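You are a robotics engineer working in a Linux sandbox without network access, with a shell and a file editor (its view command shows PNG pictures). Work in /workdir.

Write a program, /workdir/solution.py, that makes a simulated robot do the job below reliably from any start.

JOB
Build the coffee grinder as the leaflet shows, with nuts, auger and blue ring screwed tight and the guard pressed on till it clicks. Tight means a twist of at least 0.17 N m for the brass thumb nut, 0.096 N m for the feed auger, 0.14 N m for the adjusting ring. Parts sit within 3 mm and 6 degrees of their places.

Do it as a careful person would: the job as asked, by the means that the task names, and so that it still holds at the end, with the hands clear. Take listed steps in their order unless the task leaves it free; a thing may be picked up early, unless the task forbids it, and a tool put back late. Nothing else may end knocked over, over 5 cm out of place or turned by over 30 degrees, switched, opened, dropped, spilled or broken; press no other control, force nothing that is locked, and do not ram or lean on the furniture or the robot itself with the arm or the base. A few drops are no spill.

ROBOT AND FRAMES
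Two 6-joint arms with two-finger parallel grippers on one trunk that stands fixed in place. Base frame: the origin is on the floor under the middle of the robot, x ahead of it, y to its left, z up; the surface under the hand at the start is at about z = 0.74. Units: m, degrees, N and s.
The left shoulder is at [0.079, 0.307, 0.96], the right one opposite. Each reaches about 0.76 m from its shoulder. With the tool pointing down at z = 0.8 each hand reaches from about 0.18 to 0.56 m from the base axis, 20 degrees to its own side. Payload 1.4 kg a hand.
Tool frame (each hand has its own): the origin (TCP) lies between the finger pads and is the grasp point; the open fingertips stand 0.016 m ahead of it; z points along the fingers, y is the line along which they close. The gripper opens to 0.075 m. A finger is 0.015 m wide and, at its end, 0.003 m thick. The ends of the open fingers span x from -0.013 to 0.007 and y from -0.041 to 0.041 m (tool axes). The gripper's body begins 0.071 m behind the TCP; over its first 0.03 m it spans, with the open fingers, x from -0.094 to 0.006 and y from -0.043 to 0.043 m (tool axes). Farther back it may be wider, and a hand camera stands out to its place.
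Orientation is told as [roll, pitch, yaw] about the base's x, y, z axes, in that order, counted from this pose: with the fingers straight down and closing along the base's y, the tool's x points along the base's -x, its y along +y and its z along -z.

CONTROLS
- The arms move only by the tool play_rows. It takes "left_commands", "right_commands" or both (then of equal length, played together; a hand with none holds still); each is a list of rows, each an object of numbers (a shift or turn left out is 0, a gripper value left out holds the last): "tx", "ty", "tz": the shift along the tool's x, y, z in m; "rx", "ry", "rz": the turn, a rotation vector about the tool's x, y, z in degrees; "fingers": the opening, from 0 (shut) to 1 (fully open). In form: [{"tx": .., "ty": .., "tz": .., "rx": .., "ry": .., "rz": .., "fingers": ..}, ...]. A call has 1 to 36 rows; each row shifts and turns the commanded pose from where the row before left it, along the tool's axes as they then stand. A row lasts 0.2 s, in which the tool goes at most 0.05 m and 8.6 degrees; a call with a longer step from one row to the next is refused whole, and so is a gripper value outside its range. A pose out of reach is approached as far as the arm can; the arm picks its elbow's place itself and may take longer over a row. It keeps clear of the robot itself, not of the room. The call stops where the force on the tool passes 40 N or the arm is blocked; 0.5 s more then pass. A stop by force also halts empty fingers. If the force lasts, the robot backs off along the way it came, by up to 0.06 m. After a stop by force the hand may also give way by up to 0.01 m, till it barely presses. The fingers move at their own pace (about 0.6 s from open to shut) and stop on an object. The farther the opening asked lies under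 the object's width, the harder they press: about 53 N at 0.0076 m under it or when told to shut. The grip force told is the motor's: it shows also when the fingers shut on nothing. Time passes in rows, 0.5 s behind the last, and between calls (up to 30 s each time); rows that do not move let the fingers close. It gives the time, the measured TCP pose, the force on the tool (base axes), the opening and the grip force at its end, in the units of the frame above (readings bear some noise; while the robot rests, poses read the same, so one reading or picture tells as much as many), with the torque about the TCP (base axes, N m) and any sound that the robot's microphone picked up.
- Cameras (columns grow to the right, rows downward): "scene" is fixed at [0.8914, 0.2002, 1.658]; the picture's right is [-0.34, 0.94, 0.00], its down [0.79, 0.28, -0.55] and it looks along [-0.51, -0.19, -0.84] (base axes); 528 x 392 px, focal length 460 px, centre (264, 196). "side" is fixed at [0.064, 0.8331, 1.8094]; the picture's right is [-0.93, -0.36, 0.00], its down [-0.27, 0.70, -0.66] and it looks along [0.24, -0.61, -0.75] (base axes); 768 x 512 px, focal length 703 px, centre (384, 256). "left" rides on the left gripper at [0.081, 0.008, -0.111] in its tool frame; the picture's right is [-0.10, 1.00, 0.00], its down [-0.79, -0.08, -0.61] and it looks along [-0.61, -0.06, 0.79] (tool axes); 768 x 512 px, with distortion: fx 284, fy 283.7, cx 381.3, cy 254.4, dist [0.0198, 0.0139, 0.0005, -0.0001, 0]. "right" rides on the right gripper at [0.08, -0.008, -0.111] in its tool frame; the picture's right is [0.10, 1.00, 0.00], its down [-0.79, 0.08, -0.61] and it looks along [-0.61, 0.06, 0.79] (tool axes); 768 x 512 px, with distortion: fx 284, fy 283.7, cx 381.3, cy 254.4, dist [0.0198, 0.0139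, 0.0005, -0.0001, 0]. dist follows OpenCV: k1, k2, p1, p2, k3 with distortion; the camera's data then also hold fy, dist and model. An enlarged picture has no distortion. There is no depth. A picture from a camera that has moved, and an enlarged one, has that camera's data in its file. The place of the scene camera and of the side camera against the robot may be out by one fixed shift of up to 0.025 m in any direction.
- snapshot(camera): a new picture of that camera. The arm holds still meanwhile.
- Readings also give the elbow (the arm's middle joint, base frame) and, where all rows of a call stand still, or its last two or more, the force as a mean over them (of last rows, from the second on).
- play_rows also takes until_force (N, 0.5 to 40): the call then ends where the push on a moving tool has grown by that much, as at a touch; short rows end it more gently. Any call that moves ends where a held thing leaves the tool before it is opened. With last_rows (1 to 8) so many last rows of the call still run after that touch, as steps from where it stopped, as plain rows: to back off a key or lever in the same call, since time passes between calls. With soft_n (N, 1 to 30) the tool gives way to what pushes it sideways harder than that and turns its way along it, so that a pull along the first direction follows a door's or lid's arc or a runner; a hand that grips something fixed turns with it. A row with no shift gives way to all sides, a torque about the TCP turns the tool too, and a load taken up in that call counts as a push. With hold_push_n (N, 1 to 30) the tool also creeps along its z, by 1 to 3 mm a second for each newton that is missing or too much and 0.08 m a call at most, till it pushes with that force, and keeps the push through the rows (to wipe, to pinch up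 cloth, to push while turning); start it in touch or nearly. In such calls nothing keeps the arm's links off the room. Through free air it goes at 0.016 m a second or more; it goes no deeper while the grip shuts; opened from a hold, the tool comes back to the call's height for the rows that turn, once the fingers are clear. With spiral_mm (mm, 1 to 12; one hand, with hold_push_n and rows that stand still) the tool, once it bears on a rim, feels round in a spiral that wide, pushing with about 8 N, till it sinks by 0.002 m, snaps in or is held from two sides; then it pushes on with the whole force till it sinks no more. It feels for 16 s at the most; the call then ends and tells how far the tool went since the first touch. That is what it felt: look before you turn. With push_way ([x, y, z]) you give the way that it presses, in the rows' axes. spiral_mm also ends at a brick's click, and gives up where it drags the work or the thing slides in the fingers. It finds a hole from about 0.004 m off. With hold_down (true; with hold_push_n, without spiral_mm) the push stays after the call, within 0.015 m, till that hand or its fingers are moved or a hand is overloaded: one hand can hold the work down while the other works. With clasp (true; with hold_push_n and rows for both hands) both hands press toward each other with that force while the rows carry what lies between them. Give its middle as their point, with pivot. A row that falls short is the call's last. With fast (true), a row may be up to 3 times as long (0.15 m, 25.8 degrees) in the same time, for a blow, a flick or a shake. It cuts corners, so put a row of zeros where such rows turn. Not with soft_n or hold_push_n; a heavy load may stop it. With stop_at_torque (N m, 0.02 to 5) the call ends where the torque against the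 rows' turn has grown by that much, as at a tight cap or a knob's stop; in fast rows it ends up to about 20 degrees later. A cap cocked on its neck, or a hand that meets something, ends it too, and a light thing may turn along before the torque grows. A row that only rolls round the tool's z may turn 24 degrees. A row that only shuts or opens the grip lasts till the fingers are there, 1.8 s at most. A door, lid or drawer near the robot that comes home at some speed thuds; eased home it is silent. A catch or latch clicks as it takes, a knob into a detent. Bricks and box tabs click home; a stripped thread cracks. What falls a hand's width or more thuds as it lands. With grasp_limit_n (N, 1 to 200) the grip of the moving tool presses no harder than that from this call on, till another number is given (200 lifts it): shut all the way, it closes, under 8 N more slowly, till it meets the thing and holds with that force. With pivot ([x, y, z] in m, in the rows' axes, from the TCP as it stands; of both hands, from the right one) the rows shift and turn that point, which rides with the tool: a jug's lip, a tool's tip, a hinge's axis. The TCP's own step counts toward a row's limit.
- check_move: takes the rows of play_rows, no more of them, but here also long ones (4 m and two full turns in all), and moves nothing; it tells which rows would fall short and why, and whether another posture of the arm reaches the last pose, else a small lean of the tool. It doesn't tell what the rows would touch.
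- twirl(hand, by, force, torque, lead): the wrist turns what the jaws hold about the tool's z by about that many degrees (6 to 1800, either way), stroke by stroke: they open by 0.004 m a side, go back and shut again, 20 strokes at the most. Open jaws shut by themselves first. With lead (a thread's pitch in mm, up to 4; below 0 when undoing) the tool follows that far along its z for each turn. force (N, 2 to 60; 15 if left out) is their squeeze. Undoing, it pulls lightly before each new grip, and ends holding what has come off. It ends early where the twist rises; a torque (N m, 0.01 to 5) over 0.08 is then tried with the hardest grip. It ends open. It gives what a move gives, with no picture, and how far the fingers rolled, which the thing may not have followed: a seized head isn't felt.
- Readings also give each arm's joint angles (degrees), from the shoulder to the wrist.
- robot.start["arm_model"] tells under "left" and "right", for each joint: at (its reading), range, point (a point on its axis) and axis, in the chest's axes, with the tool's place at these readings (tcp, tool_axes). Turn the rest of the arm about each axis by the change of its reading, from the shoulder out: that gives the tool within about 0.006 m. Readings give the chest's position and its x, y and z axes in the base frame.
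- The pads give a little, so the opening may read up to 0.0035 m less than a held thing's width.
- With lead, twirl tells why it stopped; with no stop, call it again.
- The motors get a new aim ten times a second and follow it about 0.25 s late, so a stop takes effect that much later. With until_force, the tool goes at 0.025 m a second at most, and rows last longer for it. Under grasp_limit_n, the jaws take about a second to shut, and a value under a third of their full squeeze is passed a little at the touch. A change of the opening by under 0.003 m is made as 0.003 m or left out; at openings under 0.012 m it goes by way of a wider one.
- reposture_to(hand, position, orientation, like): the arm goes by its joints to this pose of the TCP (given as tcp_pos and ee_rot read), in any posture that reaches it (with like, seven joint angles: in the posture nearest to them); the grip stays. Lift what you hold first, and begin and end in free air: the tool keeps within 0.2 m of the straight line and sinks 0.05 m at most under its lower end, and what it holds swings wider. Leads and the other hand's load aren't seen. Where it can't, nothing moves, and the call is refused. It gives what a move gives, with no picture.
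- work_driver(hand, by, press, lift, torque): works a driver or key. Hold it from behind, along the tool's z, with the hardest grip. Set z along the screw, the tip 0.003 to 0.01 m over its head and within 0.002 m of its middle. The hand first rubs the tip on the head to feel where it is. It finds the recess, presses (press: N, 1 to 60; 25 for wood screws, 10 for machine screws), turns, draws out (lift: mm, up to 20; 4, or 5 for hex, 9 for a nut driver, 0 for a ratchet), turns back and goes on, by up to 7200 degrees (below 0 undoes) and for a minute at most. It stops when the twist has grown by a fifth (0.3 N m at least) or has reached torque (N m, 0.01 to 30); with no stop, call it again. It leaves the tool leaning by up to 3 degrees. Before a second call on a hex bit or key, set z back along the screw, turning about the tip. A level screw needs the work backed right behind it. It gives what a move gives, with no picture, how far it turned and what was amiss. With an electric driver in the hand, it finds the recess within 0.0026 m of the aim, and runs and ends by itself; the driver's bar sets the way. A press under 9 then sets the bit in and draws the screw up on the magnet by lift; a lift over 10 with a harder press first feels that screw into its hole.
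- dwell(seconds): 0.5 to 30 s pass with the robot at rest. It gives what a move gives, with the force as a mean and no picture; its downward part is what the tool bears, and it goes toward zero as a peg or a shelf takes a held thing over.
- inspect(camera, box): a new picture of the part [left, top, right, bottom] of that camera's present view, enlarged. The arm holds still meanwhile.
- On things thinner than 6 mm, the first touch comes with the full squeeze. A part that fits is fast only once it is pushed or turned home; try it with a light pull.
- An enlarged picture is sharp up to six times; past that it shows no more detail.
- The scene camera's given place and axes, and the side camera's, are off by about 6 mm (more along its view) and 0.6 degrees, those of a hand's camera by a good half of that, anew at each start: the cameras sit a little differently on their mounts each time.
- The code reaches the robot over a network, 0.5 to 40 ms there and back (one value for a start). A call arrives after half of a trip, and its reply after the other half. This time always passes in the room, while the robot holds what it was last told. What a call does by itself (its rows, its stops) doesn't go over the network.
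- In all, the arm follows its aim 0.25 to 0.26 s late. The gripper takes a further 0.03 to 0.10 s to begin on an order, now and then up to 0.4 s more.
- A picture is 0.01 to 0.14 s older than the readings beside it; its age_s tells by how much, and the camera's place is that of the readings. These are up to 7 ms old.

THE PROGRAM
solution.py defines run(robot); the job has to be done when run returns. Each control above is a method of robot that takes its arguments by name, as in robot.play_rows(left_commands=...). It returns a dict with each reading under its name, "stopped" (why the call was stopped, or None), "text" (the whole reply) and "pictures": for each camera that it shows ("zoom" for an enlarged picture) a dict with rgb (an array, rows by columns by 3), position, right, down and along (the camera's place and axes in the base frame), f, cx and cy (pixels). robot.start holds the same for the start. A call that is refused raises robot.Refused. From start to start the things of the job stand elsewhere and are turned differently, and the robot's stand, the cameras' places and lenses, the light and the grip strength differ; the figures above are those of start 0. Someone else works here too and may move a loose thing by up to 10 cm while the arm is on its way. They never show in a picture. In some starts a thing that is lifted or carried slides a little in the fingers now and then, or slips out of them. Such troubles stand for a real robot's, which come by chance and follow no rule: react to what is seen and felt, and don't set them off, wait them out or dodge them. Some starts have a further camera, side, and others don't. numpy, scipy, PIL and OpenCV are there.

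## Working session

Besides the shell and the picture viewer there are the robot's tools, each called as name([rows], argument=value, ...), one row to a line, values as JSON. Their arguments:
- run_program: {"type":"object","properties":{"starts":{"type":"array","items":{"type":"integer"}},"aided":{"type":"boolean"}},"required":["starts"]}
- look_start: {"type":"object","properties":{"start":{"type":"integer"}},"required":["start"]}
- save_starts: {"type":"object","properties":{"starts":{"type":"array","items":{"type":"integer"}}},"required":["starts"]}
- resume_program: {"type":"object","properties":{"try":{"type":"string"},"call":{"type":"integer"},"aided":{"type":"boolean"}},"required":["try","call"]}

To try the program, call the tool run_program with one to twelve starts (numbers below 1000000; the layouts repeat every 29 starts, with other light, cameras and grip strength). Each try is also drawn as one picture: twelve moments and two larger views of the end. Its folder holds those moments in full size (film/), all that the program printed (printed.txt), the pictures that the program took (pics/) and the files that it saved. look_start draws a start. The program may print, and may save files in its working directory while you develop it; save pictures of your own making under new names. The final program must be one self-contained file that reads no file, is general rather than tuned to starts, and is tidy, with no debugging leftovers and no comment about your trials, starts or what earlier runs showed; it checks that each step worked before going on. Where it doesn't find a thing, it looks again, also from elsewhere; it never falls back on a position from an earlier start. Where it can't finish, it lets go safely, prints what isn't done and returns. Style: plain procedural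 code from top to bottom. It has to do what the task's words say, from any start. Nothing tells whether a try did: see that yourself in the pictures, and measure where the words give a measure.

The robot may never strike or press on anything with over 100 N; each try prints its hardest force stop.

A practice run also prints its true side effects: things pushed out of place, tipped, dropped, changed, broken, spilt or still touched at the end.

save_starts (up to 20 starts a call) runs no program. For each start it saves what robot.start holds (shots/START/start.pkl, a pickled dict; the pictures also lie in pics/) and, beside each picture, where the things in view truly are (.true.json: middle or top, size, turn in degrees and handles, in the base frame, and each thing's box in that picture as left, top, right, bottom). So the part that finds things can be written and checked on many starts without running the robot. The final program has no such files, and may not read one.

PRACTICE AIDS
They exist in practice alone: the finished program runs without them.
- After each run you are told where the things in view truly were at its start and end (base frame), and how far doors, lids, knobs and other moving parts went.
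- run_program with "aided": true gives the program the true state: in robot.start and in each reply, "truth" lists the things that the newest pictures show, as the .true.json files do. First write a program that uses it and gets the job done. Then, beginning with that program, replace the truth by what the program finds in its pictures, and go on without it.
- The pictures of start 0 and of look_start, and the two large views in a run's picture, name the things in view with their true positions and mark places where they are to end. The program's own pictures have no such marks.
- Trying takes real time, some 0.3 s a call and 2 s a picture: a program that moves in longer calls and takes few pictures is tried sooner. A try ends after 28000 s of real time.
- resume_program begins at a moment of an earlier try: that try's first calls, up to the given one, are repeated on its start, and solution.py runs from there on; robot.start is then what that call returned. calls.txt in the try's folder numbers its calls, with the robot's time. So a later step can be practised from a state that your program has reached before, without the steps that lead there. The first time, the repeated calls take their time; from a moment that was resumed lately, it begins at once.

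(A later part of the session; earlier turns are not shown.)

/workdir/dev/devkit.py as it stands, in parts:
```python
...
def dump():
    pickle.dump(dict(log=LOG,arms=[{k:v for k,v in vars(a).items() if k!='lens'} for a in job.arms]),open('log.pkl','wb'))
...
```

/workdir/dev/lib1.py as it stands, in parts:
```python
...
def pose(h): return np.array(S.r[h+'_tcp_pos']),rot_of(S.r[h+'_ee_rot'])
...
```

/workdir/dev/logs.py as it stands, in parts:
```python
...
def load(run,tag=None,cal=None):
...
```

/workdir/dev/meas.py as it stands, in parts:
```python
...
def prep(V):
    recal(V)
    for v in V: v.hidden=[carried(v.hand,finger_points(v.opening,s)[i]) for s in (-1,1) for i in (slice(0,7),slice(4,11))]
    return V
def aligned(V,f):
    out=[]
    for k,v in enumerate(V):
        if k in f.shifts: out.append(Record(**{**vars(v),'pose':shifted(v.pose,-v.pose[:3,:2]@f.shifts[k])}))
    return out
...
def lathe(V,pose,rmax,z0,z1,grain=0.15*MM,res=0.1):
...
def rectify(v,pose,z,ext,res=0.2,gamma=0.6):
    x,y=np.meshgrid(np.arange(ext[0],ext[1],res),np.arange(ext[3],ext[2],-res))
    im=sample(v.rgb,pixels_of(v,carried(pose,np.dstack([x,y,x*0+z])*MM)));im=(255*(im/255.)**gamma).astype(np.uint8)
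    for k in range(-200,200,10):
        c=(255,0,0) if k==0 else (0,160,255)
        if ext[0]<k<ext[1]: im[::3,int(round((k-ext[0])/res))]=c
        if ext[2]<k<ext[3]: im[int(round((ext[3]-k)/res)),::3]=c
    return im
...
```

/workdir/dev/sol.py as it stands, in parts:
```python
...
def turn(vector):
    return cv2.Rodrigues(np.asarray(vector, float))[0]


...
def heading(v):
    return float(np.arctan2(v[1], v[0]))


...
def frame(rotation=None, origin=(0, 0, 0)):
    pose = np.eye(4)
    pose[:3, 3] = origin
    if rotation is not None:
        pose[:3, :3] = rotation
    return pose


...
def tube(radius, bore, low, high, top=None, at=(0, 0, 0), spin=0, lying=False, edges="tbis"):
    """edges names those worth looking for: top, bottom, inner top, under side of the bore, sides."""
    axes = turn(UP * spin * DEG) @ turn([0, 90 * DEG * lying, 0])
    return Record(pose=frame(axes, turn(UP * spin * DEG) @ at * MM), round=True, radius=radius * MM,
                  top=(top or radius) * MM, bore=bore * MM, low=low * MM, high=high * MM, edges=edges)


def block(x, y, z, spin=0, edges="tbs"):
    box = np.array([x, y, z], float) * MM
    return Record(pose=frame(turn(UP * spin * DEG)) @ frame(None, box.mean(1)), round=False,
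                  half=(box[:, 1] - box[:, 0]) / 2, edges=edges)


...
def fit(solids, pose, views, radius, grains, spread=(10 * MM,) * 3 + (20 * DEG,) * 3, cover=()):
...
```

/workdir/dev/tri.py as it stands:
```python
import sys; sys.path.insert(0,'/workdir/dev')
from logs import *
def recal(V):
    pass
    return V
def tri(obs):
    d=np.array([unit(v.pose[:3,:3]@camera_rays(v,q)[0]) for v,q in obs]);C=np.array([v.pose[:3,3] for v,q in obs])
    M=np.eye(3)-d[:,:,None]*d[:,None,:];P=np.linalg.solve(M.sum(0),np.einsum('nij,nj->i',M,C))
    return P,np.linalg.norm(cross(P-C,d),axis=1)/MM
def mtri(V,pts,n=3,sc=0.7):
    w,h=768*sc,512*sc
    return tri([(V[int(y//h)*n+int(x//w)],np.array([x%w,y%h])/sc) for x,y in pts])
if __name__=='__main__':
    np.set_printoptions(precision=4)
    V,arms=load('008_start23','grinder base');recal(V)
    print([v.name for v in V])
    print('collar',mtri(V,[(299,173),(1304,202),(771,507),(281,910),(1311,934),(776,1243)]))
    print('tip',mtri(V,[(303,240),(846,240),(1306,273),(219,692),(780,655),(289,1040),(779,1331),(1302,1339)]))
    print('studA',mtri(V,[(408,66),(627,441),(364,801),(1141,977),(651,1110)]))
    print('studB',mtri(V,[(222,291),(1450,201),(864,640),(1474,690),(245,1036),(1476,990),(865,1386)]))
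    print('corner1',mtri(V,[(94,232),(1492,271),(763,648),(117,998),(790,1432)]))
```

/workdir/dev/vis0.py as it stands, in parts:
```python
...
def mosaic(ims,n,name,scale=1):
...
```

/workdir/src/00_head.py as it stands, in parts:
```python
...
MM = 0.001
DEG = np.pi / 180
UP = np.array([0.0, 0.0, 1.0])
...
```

View /workdir/pics/v1.png

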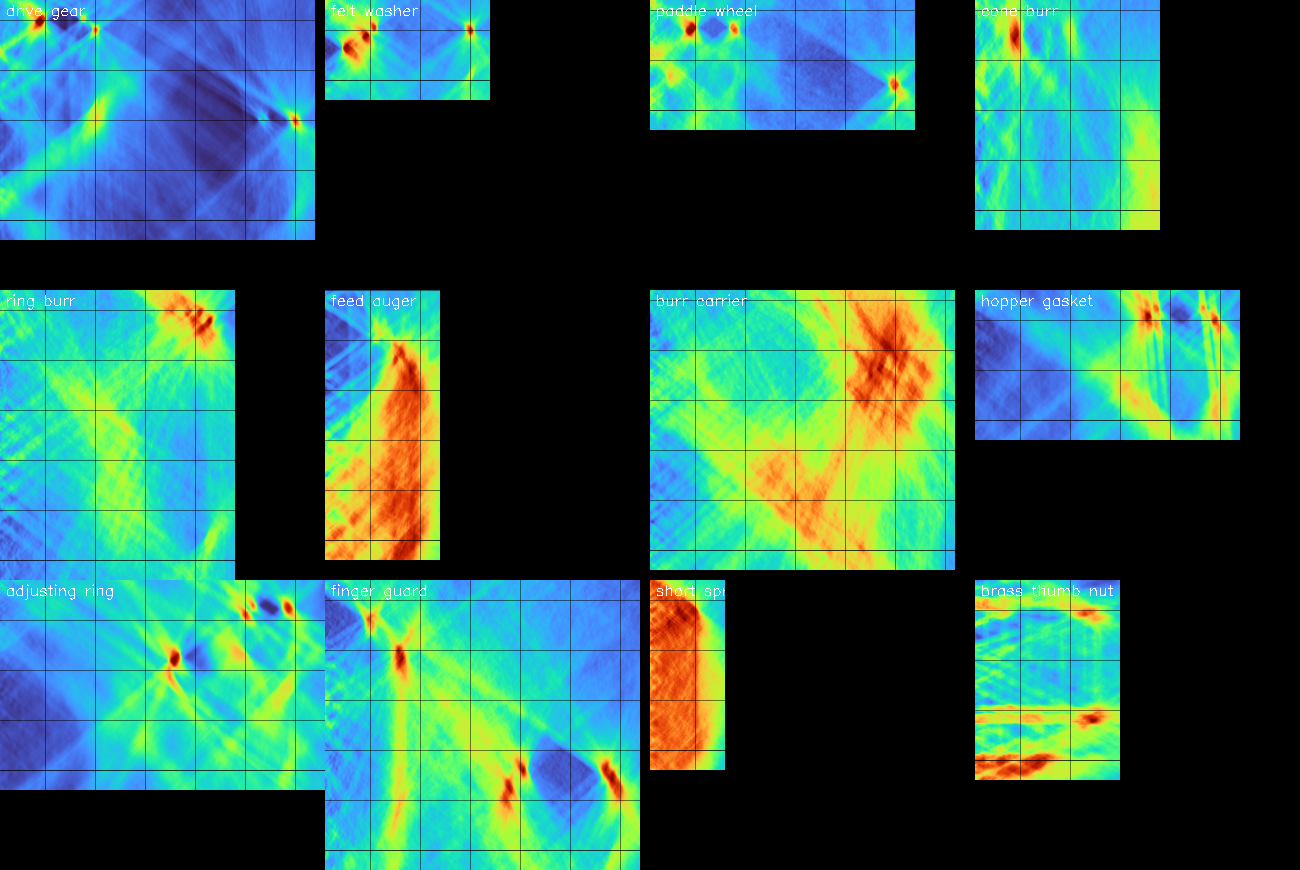

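```bash
cd /workdir/dev; cat > t_b.py <<'E'
from meas import *
np.set_printoptions(precision=4)
V,arms=load('008_start23','grinder base');prep(V)
c=mtri(V,[(299,173),(1304,202),(771,507),(281,910),(1311,934),(776,1243)]);print(c)
print(mtri(V,[(303,240),(846,240),(1306,273),(219,692),(780,655),(289,1040),(779,1331),(1302,1339)]))
a=mtri(V,[(408,66),(627,441),(364,801),(1141,977),(651,1110)])[0];b=mtri(V,[(222,291),(1450,201),(864,640),(1474,690),(245,1036),(1476,990),(865,1386)])[0];print(a,b)
print('can ends',mtri(V,[(1465,48),(1590,850)]),mtri(V,[(1214,117),(1244,850)]))
T=frame(turn(UP*heading(b-a)),np.r_[c[0][:2],0.738])
S=[block((-95,95),(-70,70),(0,10)),tube(9,0,10,16,edges='t'),tube(4,0,16,77,edges='s'),tube(35.5,32.5,10,26),tube(8,0,10,26,at=(68,0,0)),tube(8,0,10,26,at=(-68,0,0))]
f=fit(S,T,V,0.13,(2,1,0.5),spread=[10*MM]*3+[1*DEG]*3);print(f.score,f.pose,np.array(list(f.shifts.values())).T/MM)
A=aligned(V,f);pickle.dump(f,open('/tmp/bf.pkl','wb'))
mosaic([rectify(A[k],f.pose,z,(-100,100,-75,75),0.27) for k,z in ((0,10),(2,10),(10,26),(2,26))],2,'v')
mosaic([lathe(A,f.pose,38,5,82,0.2*MM,0.15),lathe(A,f.pose@frame(None,[.068,0,0]),12,5,50,0.2*MM,0.1),lathe(A,f.pose@frame(None,[-.068,0,0]),12,5,50,0.2*MM,0.1)],3,'v1')
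E
python3 t_b.py
```

```text
(array([0.4203, 0.002 , 0.754 ]), array([0.837 , 0.5033, 0.1797, 0.1448, 0.6148, 0.3589]))
(array([0.4211, 0.0017, 0.8153]), array([0.2093, 0.4905, 1.3111, 0.4913, 1.1326, 0.2486, 0.3604, 0.2933]))
[0.3541 0.0125 0.7804] [ 0.4871 -0.0088  0.7793]
can ends (array([0.5096, 0.0493, 0.7666]), array([1.2149, 1.2149])) (array([0.405 , 0.0646, 0.7744]), array([0.7805, 0.7805]))
0.6910457850579074 [[ 0.9871  0.1594  0.0144  0.4201]
 [-0.1594  0.9872 -0.0013  0.0021]
 [-0.0145 -0.001   0.9999  0.7397]
 [ 0.      0.      0.      1.    ]] [[ 0.2717  0.3511  0.3566  0.4563  0.0224 -0.0036 -0.0869 -0.0346  0.7953  0.57   -0.2599 -0.2394]
 [-0.624  -0.3242 -0.0638  0.0464  0.3411  0.3097 -0.5823 -0.1954  0.0077 -0.1685 -0.313  -0.2283]]
r8.9 z15.4 (0.85)  r35.8 z26.2 (0.77)  r2.9 z76.3 (0.60)  r31.9 z25.4 (0.71)  r32.9 z26.5 (0.71)  r4.1 z75.1 (0.59)  r4.1 z64.3 (0.70)  r4.1 z15.7 (0.59)  r0.5 z7.1 (0.42)  r31.9 z14.5 (0.42)  r4.1 z69.1 (0.48)  r4.2 z60.1 (0.43)
r7.9 z26.2 (0.73)  r1.9 z41.6 (0.47)  r3.3 z27.0 (0.62)  r0.5 z21.1 (0.52)  r8.2 z10.6 (0.48)  r2.9 z40.1 (0.42)  r2.8 z40.6 (0.40)  r3.3 z31.6 (0.47)  r3.2 z38.2 (0.40)  r3.1 z33.3 (0.46)  r0.8 z5.1 (0.34)  r3.2 z35.3 (0.42)
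r2.0 z41.6 (0.37)  r7.9 z26.3 (0.38)  r3.0 z40.5 (0.31)  r2.9 z26.8 (0.35)  r3.2 z39.2 (0.28)  r0.5 z48.2 (0.12)  r0.5 z35.4 (0.23)  r0.5 z37.4 (0.23)  r7.8 z10.2 (0.22)  r0.5 z20.4 (0.26)  r1.3 z45.4 (0.17)  r3.4 z34.7 (0.24)
```

View /workdir/pics/v.png

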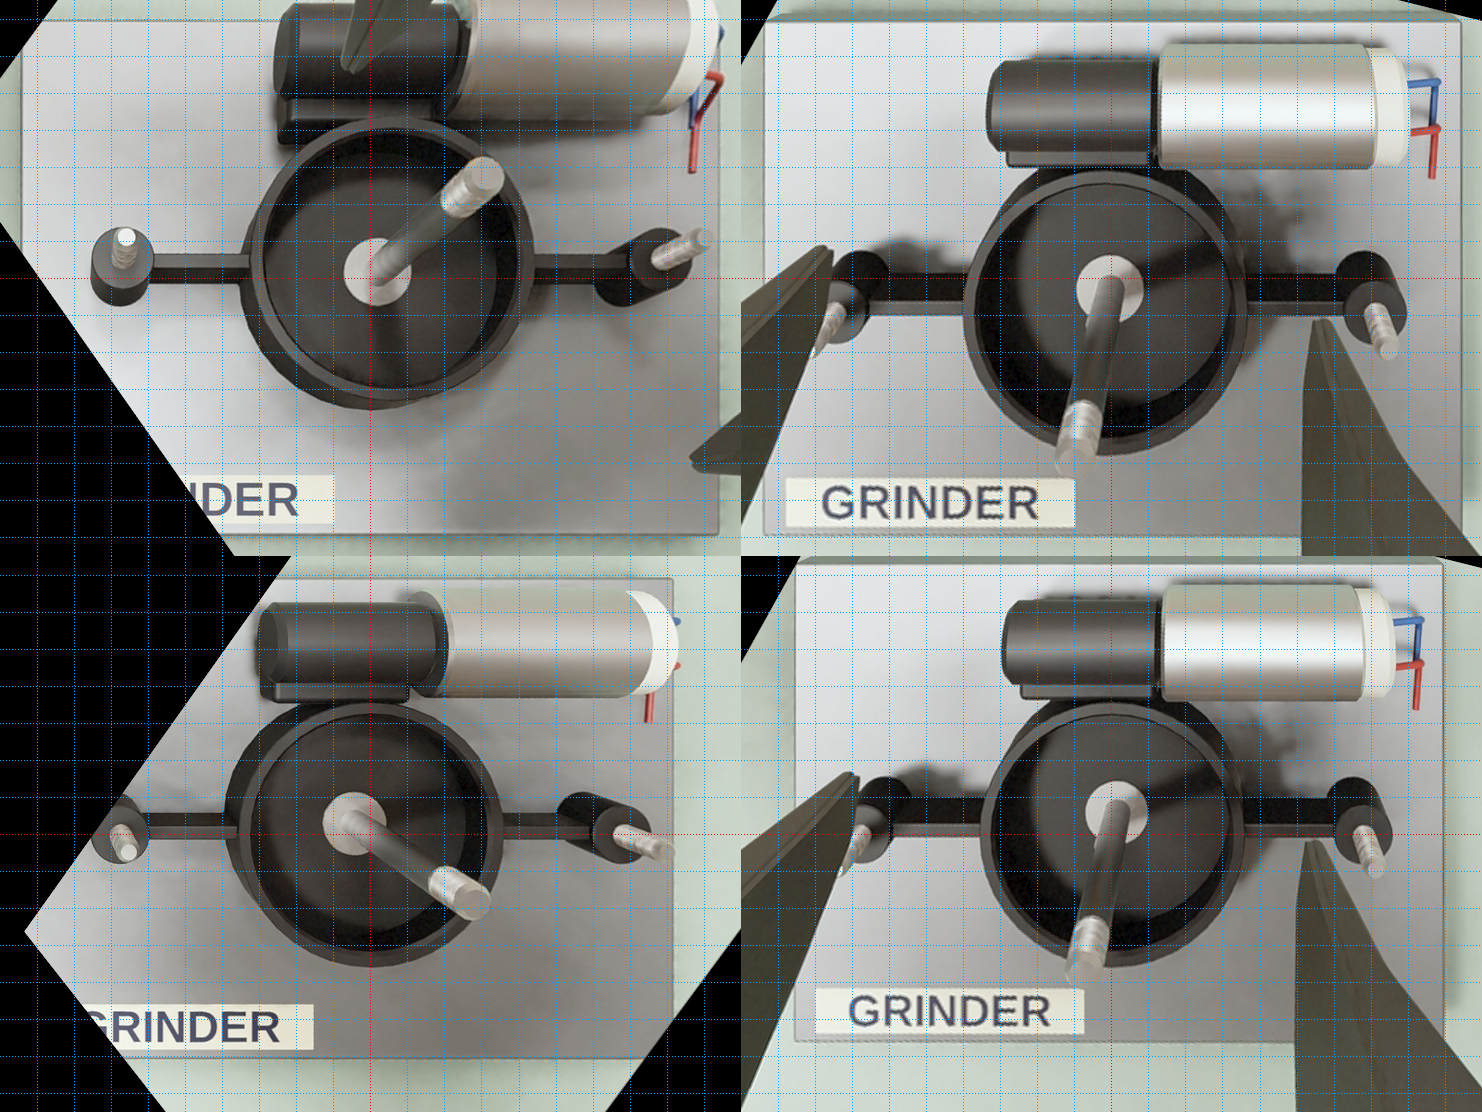

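```bash
cd /workdir; ls; ls src dev; wc -l src/*.py dev/*.py; ls runs
```

```text
dev
pics
runs
shots
solution.py
src
start0
tool_layouts.py
dev:
ba.py
build.py
devkit.py
fitk.py
fitk2.py
fitk3.py
kin0.py
lib0.py
lib1.py
logs.py
meas.py
plot.py
sfm.py
sol.py
starts.json
t_abs.py
t_abs2.py
t_b.py
t_cal.py
t_f.py
t_f2.py
t_f3.py
t_f4.py
t_flex.py
t_lay.py
t_m.py
t_o.py
t_sv.py
t_v.py
t_v2.py
tri.py
vis0.py
x1.py
x2.py

src:
00_head.py
10_geom.py
20_arm.py
25_move.py
30_cam.py
32_solid.py
34_fit.py
40_calib.py
    27 src/00_head.py
    80 src/10_geom.py
    89 src/20_arm.py
    73 src/25_move.py
    42 src/30_cam.py
    93 src/32_solid.py
   107 src/34_fit.py
    88 src/40_calib.py
    31 dev/ba.py
     6 dev/build.py
    43 dev/devkit.py
    42 dev/fitk.py
     7 dev/fitk2.py
    46 dev/fitk3.py
    49 dev/kin0.py
    28 dev/lib0.py
    78 dev/lib1.py
    26 dev/logs.py
    71 dev/meas.py
    16 dev/plot.py
    50 dev/sfm.py
   599 dev/sol.py
    21 dev/t_abs.py
    41 dev/t_abs2.py
    13 dev/t_b.py
    17 dev/t_cal.py
    15 dev/t_f.py
    20 dev/t_f2.py
    24 dev/t_f3.py
    13 dev/t_f4.py
    60 dev/t_flex.py
    10 dev/t_lay.py
    35 dev/t_m.py
    19 dev/t_o.py
    17 dev/t_sv.py
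     6 dev/t_v.py
     6 dev/t_v2.py
    21 dev/tri.py
    34 dev/vis0.py
    55 dev/x1.py
    36 dev/x2.py
  2154 total
003_start0
004_start0
005_start0
006_start0
007_start0
007_start23
007_start8
008_start0
008_start13
008_start20
008_start23
008_start26
008_start8
009_start23
009_start31
009_start35
009_start42
009_start45
009_start50
009_start51
009_start8
```

```bash
cd /workdir; cat src/00_head.py src/10_geom.py src/20_arm.py src/25_move.py
```

```text
"""Builds the coffee grinder of the leaflet with two soft arms and their hand cameras."""
from types import SimpleNamespace as Record

import cv2
import numpy as np
from scipy.spatial.transform import Rotation

cv2.setNumThreads(1)

MM = 0.001
DEG = np.pi / 180
UP = np.array([0.0, 0.0, 1.0])
TABLE = 0.74
BOARD = 0.748

JOINTS = [0, 1, 3, 4, 5, 6]
TOOL_DOWN = np.diag([-1.0, 1.0, -1.0])
PLAY = np.array([0.14, 0.04, 0.02, 0.02, 0.07, 0.08]) * DEG
FLEX = np.array([0.03, 0.045, 0.15, 0.3, 0.45, 0.4]) * DEG
FRICTION = np.array([0.3, 0.8, 0.8, 0.55, 0.5, 0.5]) * DEG

job = Record()


class Failed(Exception):
    """A step did not work out."""


# ---------------------------------------------------------------- geometry

def norm(v):
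    return float(np.sqrt(np.dot(v, v)))


def unit(v):
    v = np.asarray(v, float)
    return v / np.maximum(np.sqrt((v * v).sum(-1, keepdims=True)), 1e-12)


def cross(a, b):
    a, b = np.asarray(a), np.asarray(b)
    return a[..., [1, 2, 0]] * b[..., [2, 0, 1]] - a[..., [2, 0, 1]] * b[..., [1, 2, 0]]


def turn(vector):
    return cv2.Rodrigues(np.asarray(vector, float))[0]


def turn_vector(matrix):
    return Rotation.from_matrix(matrix).as_rotvec()


def wrap(angle, period=2 * np.pi):
    return (angle + period / 2) % period - period / 2


def angle_between(a, b):
    return float(np.arctan2(norm(cross(a, b)), np.dot(a, b)))


def heading(v):
    return float(np.arctan2(v[1], v[0]))


def level(angle):
    return np.array([np.cos(angle), np.sin(angle), 0.0])


def frame(rotation=None, origin=(0, 0, 0)):
    pose = np.eye(4)
    pose[:3, 3] = origin
    if rotation is not None:
        pose[:3, :3] = rotation
    return pose


def inverse(pose):
    return frame(pose[:3, :3].T, -pose[:3, :3].T @ pose[:3, 3])


def carried(pose, points):
    return np.asarray(points) @ pose[:3, :3].T + pose[:3, 3]


def shifted(pose, shift):
    return frame(pose[:3, :3], pose[:3, 3] + shift)


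def turned(pose, vector, centre):
    rotation = turn(vector)
    return frame(rotation @ pose[:3, :3], centre + rotation @ (pose[:3, 3] - centre))


def swing(a, b):
    """The shortest turn that takes direction a to direction b."""
    return unit(cross(a, b)) * angle_between(a, b)


def between(a, b, share):
    rotation = a[:3, :3] @ turn(share * turn_vector(a[:3, :3].T @ b[:3, :3]))
    return frame(rotation, a[:3, 3] + share * (b[:3, 3] - a[:3, 3]))


def tool_pose(position, yaw, lean=0.0, roll=0.0):
    """Fingers down, the camera looking along yaw; lean tips the fingers that way."""
    return frame(turn(UP * yaw) @ turn([0, -lean, 0]) @ turn([roll, 0, 0]) @ TOOL_DOWN, position)


# ---------------------------------------------------------------- the arms' kinematics

def make_arm(name, start):
    model = start["arm_model"][name]
    chest = np.array([0.0, 0.0, round(start["chest position"][2], 2)])
    axes = Rotation.from_matrix(np.array(model["tool_axes"]).T).as_matrix()
    arm = Record(name=name, side=1 if name == "left" else -1, at=np.radians(model["at"])[JOINTS],
                 range=np.radians(model["range"])[JOINTS], points=np.array(model["point"])[JOINTS] + chest,
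                 axes=unit(np.array(model["axis"])[JOINTS]), tool=frame(axes, model["tcp"] + chest),
                 offset=np.zeros(6), play=np.zeros(6), fingers=1.0, held=None)
    arm.told_mount = inverse(arm.tool) @ told_camera(start["pictures"][name])
    arm.mount = arm.told_mount.copy()
    arm.joints = arm.at.copy()
    arm.command = arm.tool.copy()
    arm.aim = arm.at.copy()
    return arm


def told_camera(picture):
    axes = np.stack([picture["right"], picture["down"], picture["along"]], 1)
    return frame(Rotation.from_matrix(axes).as_matrix(), picture["position"])


def chain(arm, joints):
    """The tool's pose, and each joint's point and axis."""
    rotation, shift = np.eye(3), np.zeros(3)
    points, axes = np.empty((6, 3)), np.empty((6, 3))
    for k in range(6):
        points[k], axes[k] = rotation @ arm.points[k] + shift, rotation @ arm.axes[k]
        rotation = rotation @ turn(arm.axes[k] * (joints[k] - arm.at[k]))
        shift = points[k] - rotation @ arm.points[k]
    return frame(rotation, shift) @ arm.tool, points, axes


def jacobian(point, points, axes):
    return np.vstack([cross(axes, point - points).T, axes.T])


def pose_error(goal, pose):
    rotation = cv2.Rodrigues(goal[:3, :3] @ pose[:3, :3].T)[0][:, 0]
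    return np.concatenate([goal[:3, 3] - pose[:3, 3], rotation])


def joints_for(arm, goal, seed):
    """The joint angles near seed that give the pose, or None."""
    joints, weight = seed.copy(), np.array([1, 1, 1, 0.2, 0.2, 0.2])
    for _ in range(25):
        pose, points, axes = chain(arm, joints)
        error = pose_error(goal, pose) * weight
        if norm(error) < 1e-5:
            return joints
        slope = jacobian(pose[:3, 3], points, axes) * weight[:, None]
        step = np.linalg.solve(slope.T @ slope + 1e-6 * np.eye(6), slope.T @ error)
        joints += step * min(1.0, 0.5 / np.abs(step).max())
    return None


def track_joints(arm, told, angles, turn_noise):
    """Merges the read pose and the read joint angles, and follows the play in the gears."""
    pose, points, axes = chain(arm, angles)
    weight = 1 / np.array([0.1 * MM] * 3 + [turn_noise] * 3 + [0.05 * DEG] * 6)
    slope = np.vstack([jacobian(pose[:3, 3], points, axes), np.eye(6)]) * weight[:, None]
    error = np.concatenate([pose_error(told, pose), np.zeros(6)]) * weight
    joints = angles + np.linalg.lstsq(slope, error, rcond=None)[0]
    arm.play = np.clip(arm.play + joints - arm.joints, -PLAY, PLAY)
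    arm.joints = joints


def sag(arm, joints):
    """How far the links bend under their weight."""
    pose, points, axes = chain(arm, joints)
    moments = np.zeros(6)
    for centre, weight, count in ((points[2], 11, 2), ((points[2] + points[3]) / 2, 5, 3), (points[3], 5, 3),
                                  (points[4], 4, 4), (carried(pose, [-0.035, 0, -0.12]), 9, 6)):
        moments[:count] -= weight * cross(axes, centre - points)[:count, 2]
    return FLEX * moments


def true_joints(arm):
    return arm.joints - arm.play + arm.offset + sag(arm, arm.joints)


def motor_joints(arm, joints):
    return joints - arm.offset - sag(arm, joints - arm.offset)


def hand_pose(arm):
    return chain(arm, true_joints(arm))[0]

# ---------------------------------------------------------------- moving

def take_readings(reply):
    for arm in job.arms:
        axes = Rotation.from_euler("xyz", reply[arm.name + "_ee_rot"], degrees=True).as_matrix() @ TOOL_DOWN
        arm.told = frame(axes, reply[arm.name + "_tcp_pos"])
        track_joints(arm, arm.told, np.radians(reply[arm.name + "_joint angles"])[JOINTS], 0.04 * DEG)
        arm.opening = reply[arm.name + "_opening"]
        arm.grip = reply[arm.name + "_grip_force"]
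        arm.force = np.array(reply[arm.name + "_wrist_force"])
        arm.torque = np.array(reply[arm.name + "_torque"])
    job.reply = reply


def send(arm, aims, fingers=None, **options):
    """Plays motor aims as rows. Returns False if the robot did not play them all."""
    rows, pose = [], arm.command
    for aim in aims:
        goal = chain(arm, aim)[0]
        step = inverse(pose) @ goal
        count = int(max(norm(step[:3, 3]) / 0.048, norm(turn_vector(step[:3, :3])) / (8.4 * DEG))) + 1
        for later in [between(pose, goal, k / count) for k in range(1, count + 1)]:
            step, pose = inverse(pose) @ later, later
            values = np.concatenate([step[:3, 3], turn_vector(step[:3, :3]) / DEG])
            rows.append(dict(zip(("tx", "ty", "tz", "rx", "ry", "rz"), values.tolist())))
    if fingers is not None:
        rows[0]["fingers"] = arm.fingers = float(np.clip(fingers, 0, 1))
    for first in range(0, len(rows), 36):
        reply = job.robot.play_rows(**{arm.name + "_commands": rows[first:first + 36]}, **options)
        take_readings(reply)
        if reply["stopped"] or "out of reach" in reply["text"]:
            arm.command, arm.aim = chain(arm, arm.joints)[0], arm.joints.copy()
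            return False
    arm.command, arm.aim = pose, aims[-1].copy()
    return True


def reach_margin(arm, joints):
    """How far the true joints are from the nearest end of their range."""
    read = joints - arm.offset
    room = np.minimum(np.minimum(read, joints) - arm.range[:, 0], arm.range[:, 1] - np.maximum(read, joints))
    room[2] -= 18 * DEG
    return room.min()


def posture_for(arm, goal):
    """The true joint angles for a pose, or None where the arm does not get there."""
    wrist = carried(goal, carried(inverse(arm.tool), arm.points[4]))
    out = wrist - arm.points[0]
    if np.hypot(out[0], out[1]) > 0.6:
        return None
    spin = wrap(heading(-goal[:3, 0]) - heading(out))
    seed = np.array([heading(out) * arm.axes[0][2], 30 * DEG, 90 * DEG, 55 * DEG, 90 * DEG,
                     spin * arm.axes[5][2]])
    joints = joints_for(arm, goal, seed)
    return joints if joints is not None and reach_margin(arm, joints) > 2.5 * DEG else None


def eased(count):
    share = np.arange(1, count + 1) / count
    return share * share * (3 - 2 * share)


def sweep(arm, joints, fingers=None):
    """A free move, straight in the joints, to true joint angles."""
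    start, goal = arm.aim, motor_joints(arm, joints)
    poses = [chain(arm, start + share * (goal - start))[0] for share in np.linspace(0, 1, 7)]
    steps = [inverse(a) @ b for a, b in zip(poses, poses[1:])]
    count = max(sum(norm(step[:3, 3]) for step in steps) / 0.028,
                sum(norm(turn_vector(step[:3, :3])) for step in steps) / (5.5 * DEG))
    return send(arm, [start + share * (goal - start) for share in eased(int(count) + 2)] + [goal], fingers)
```

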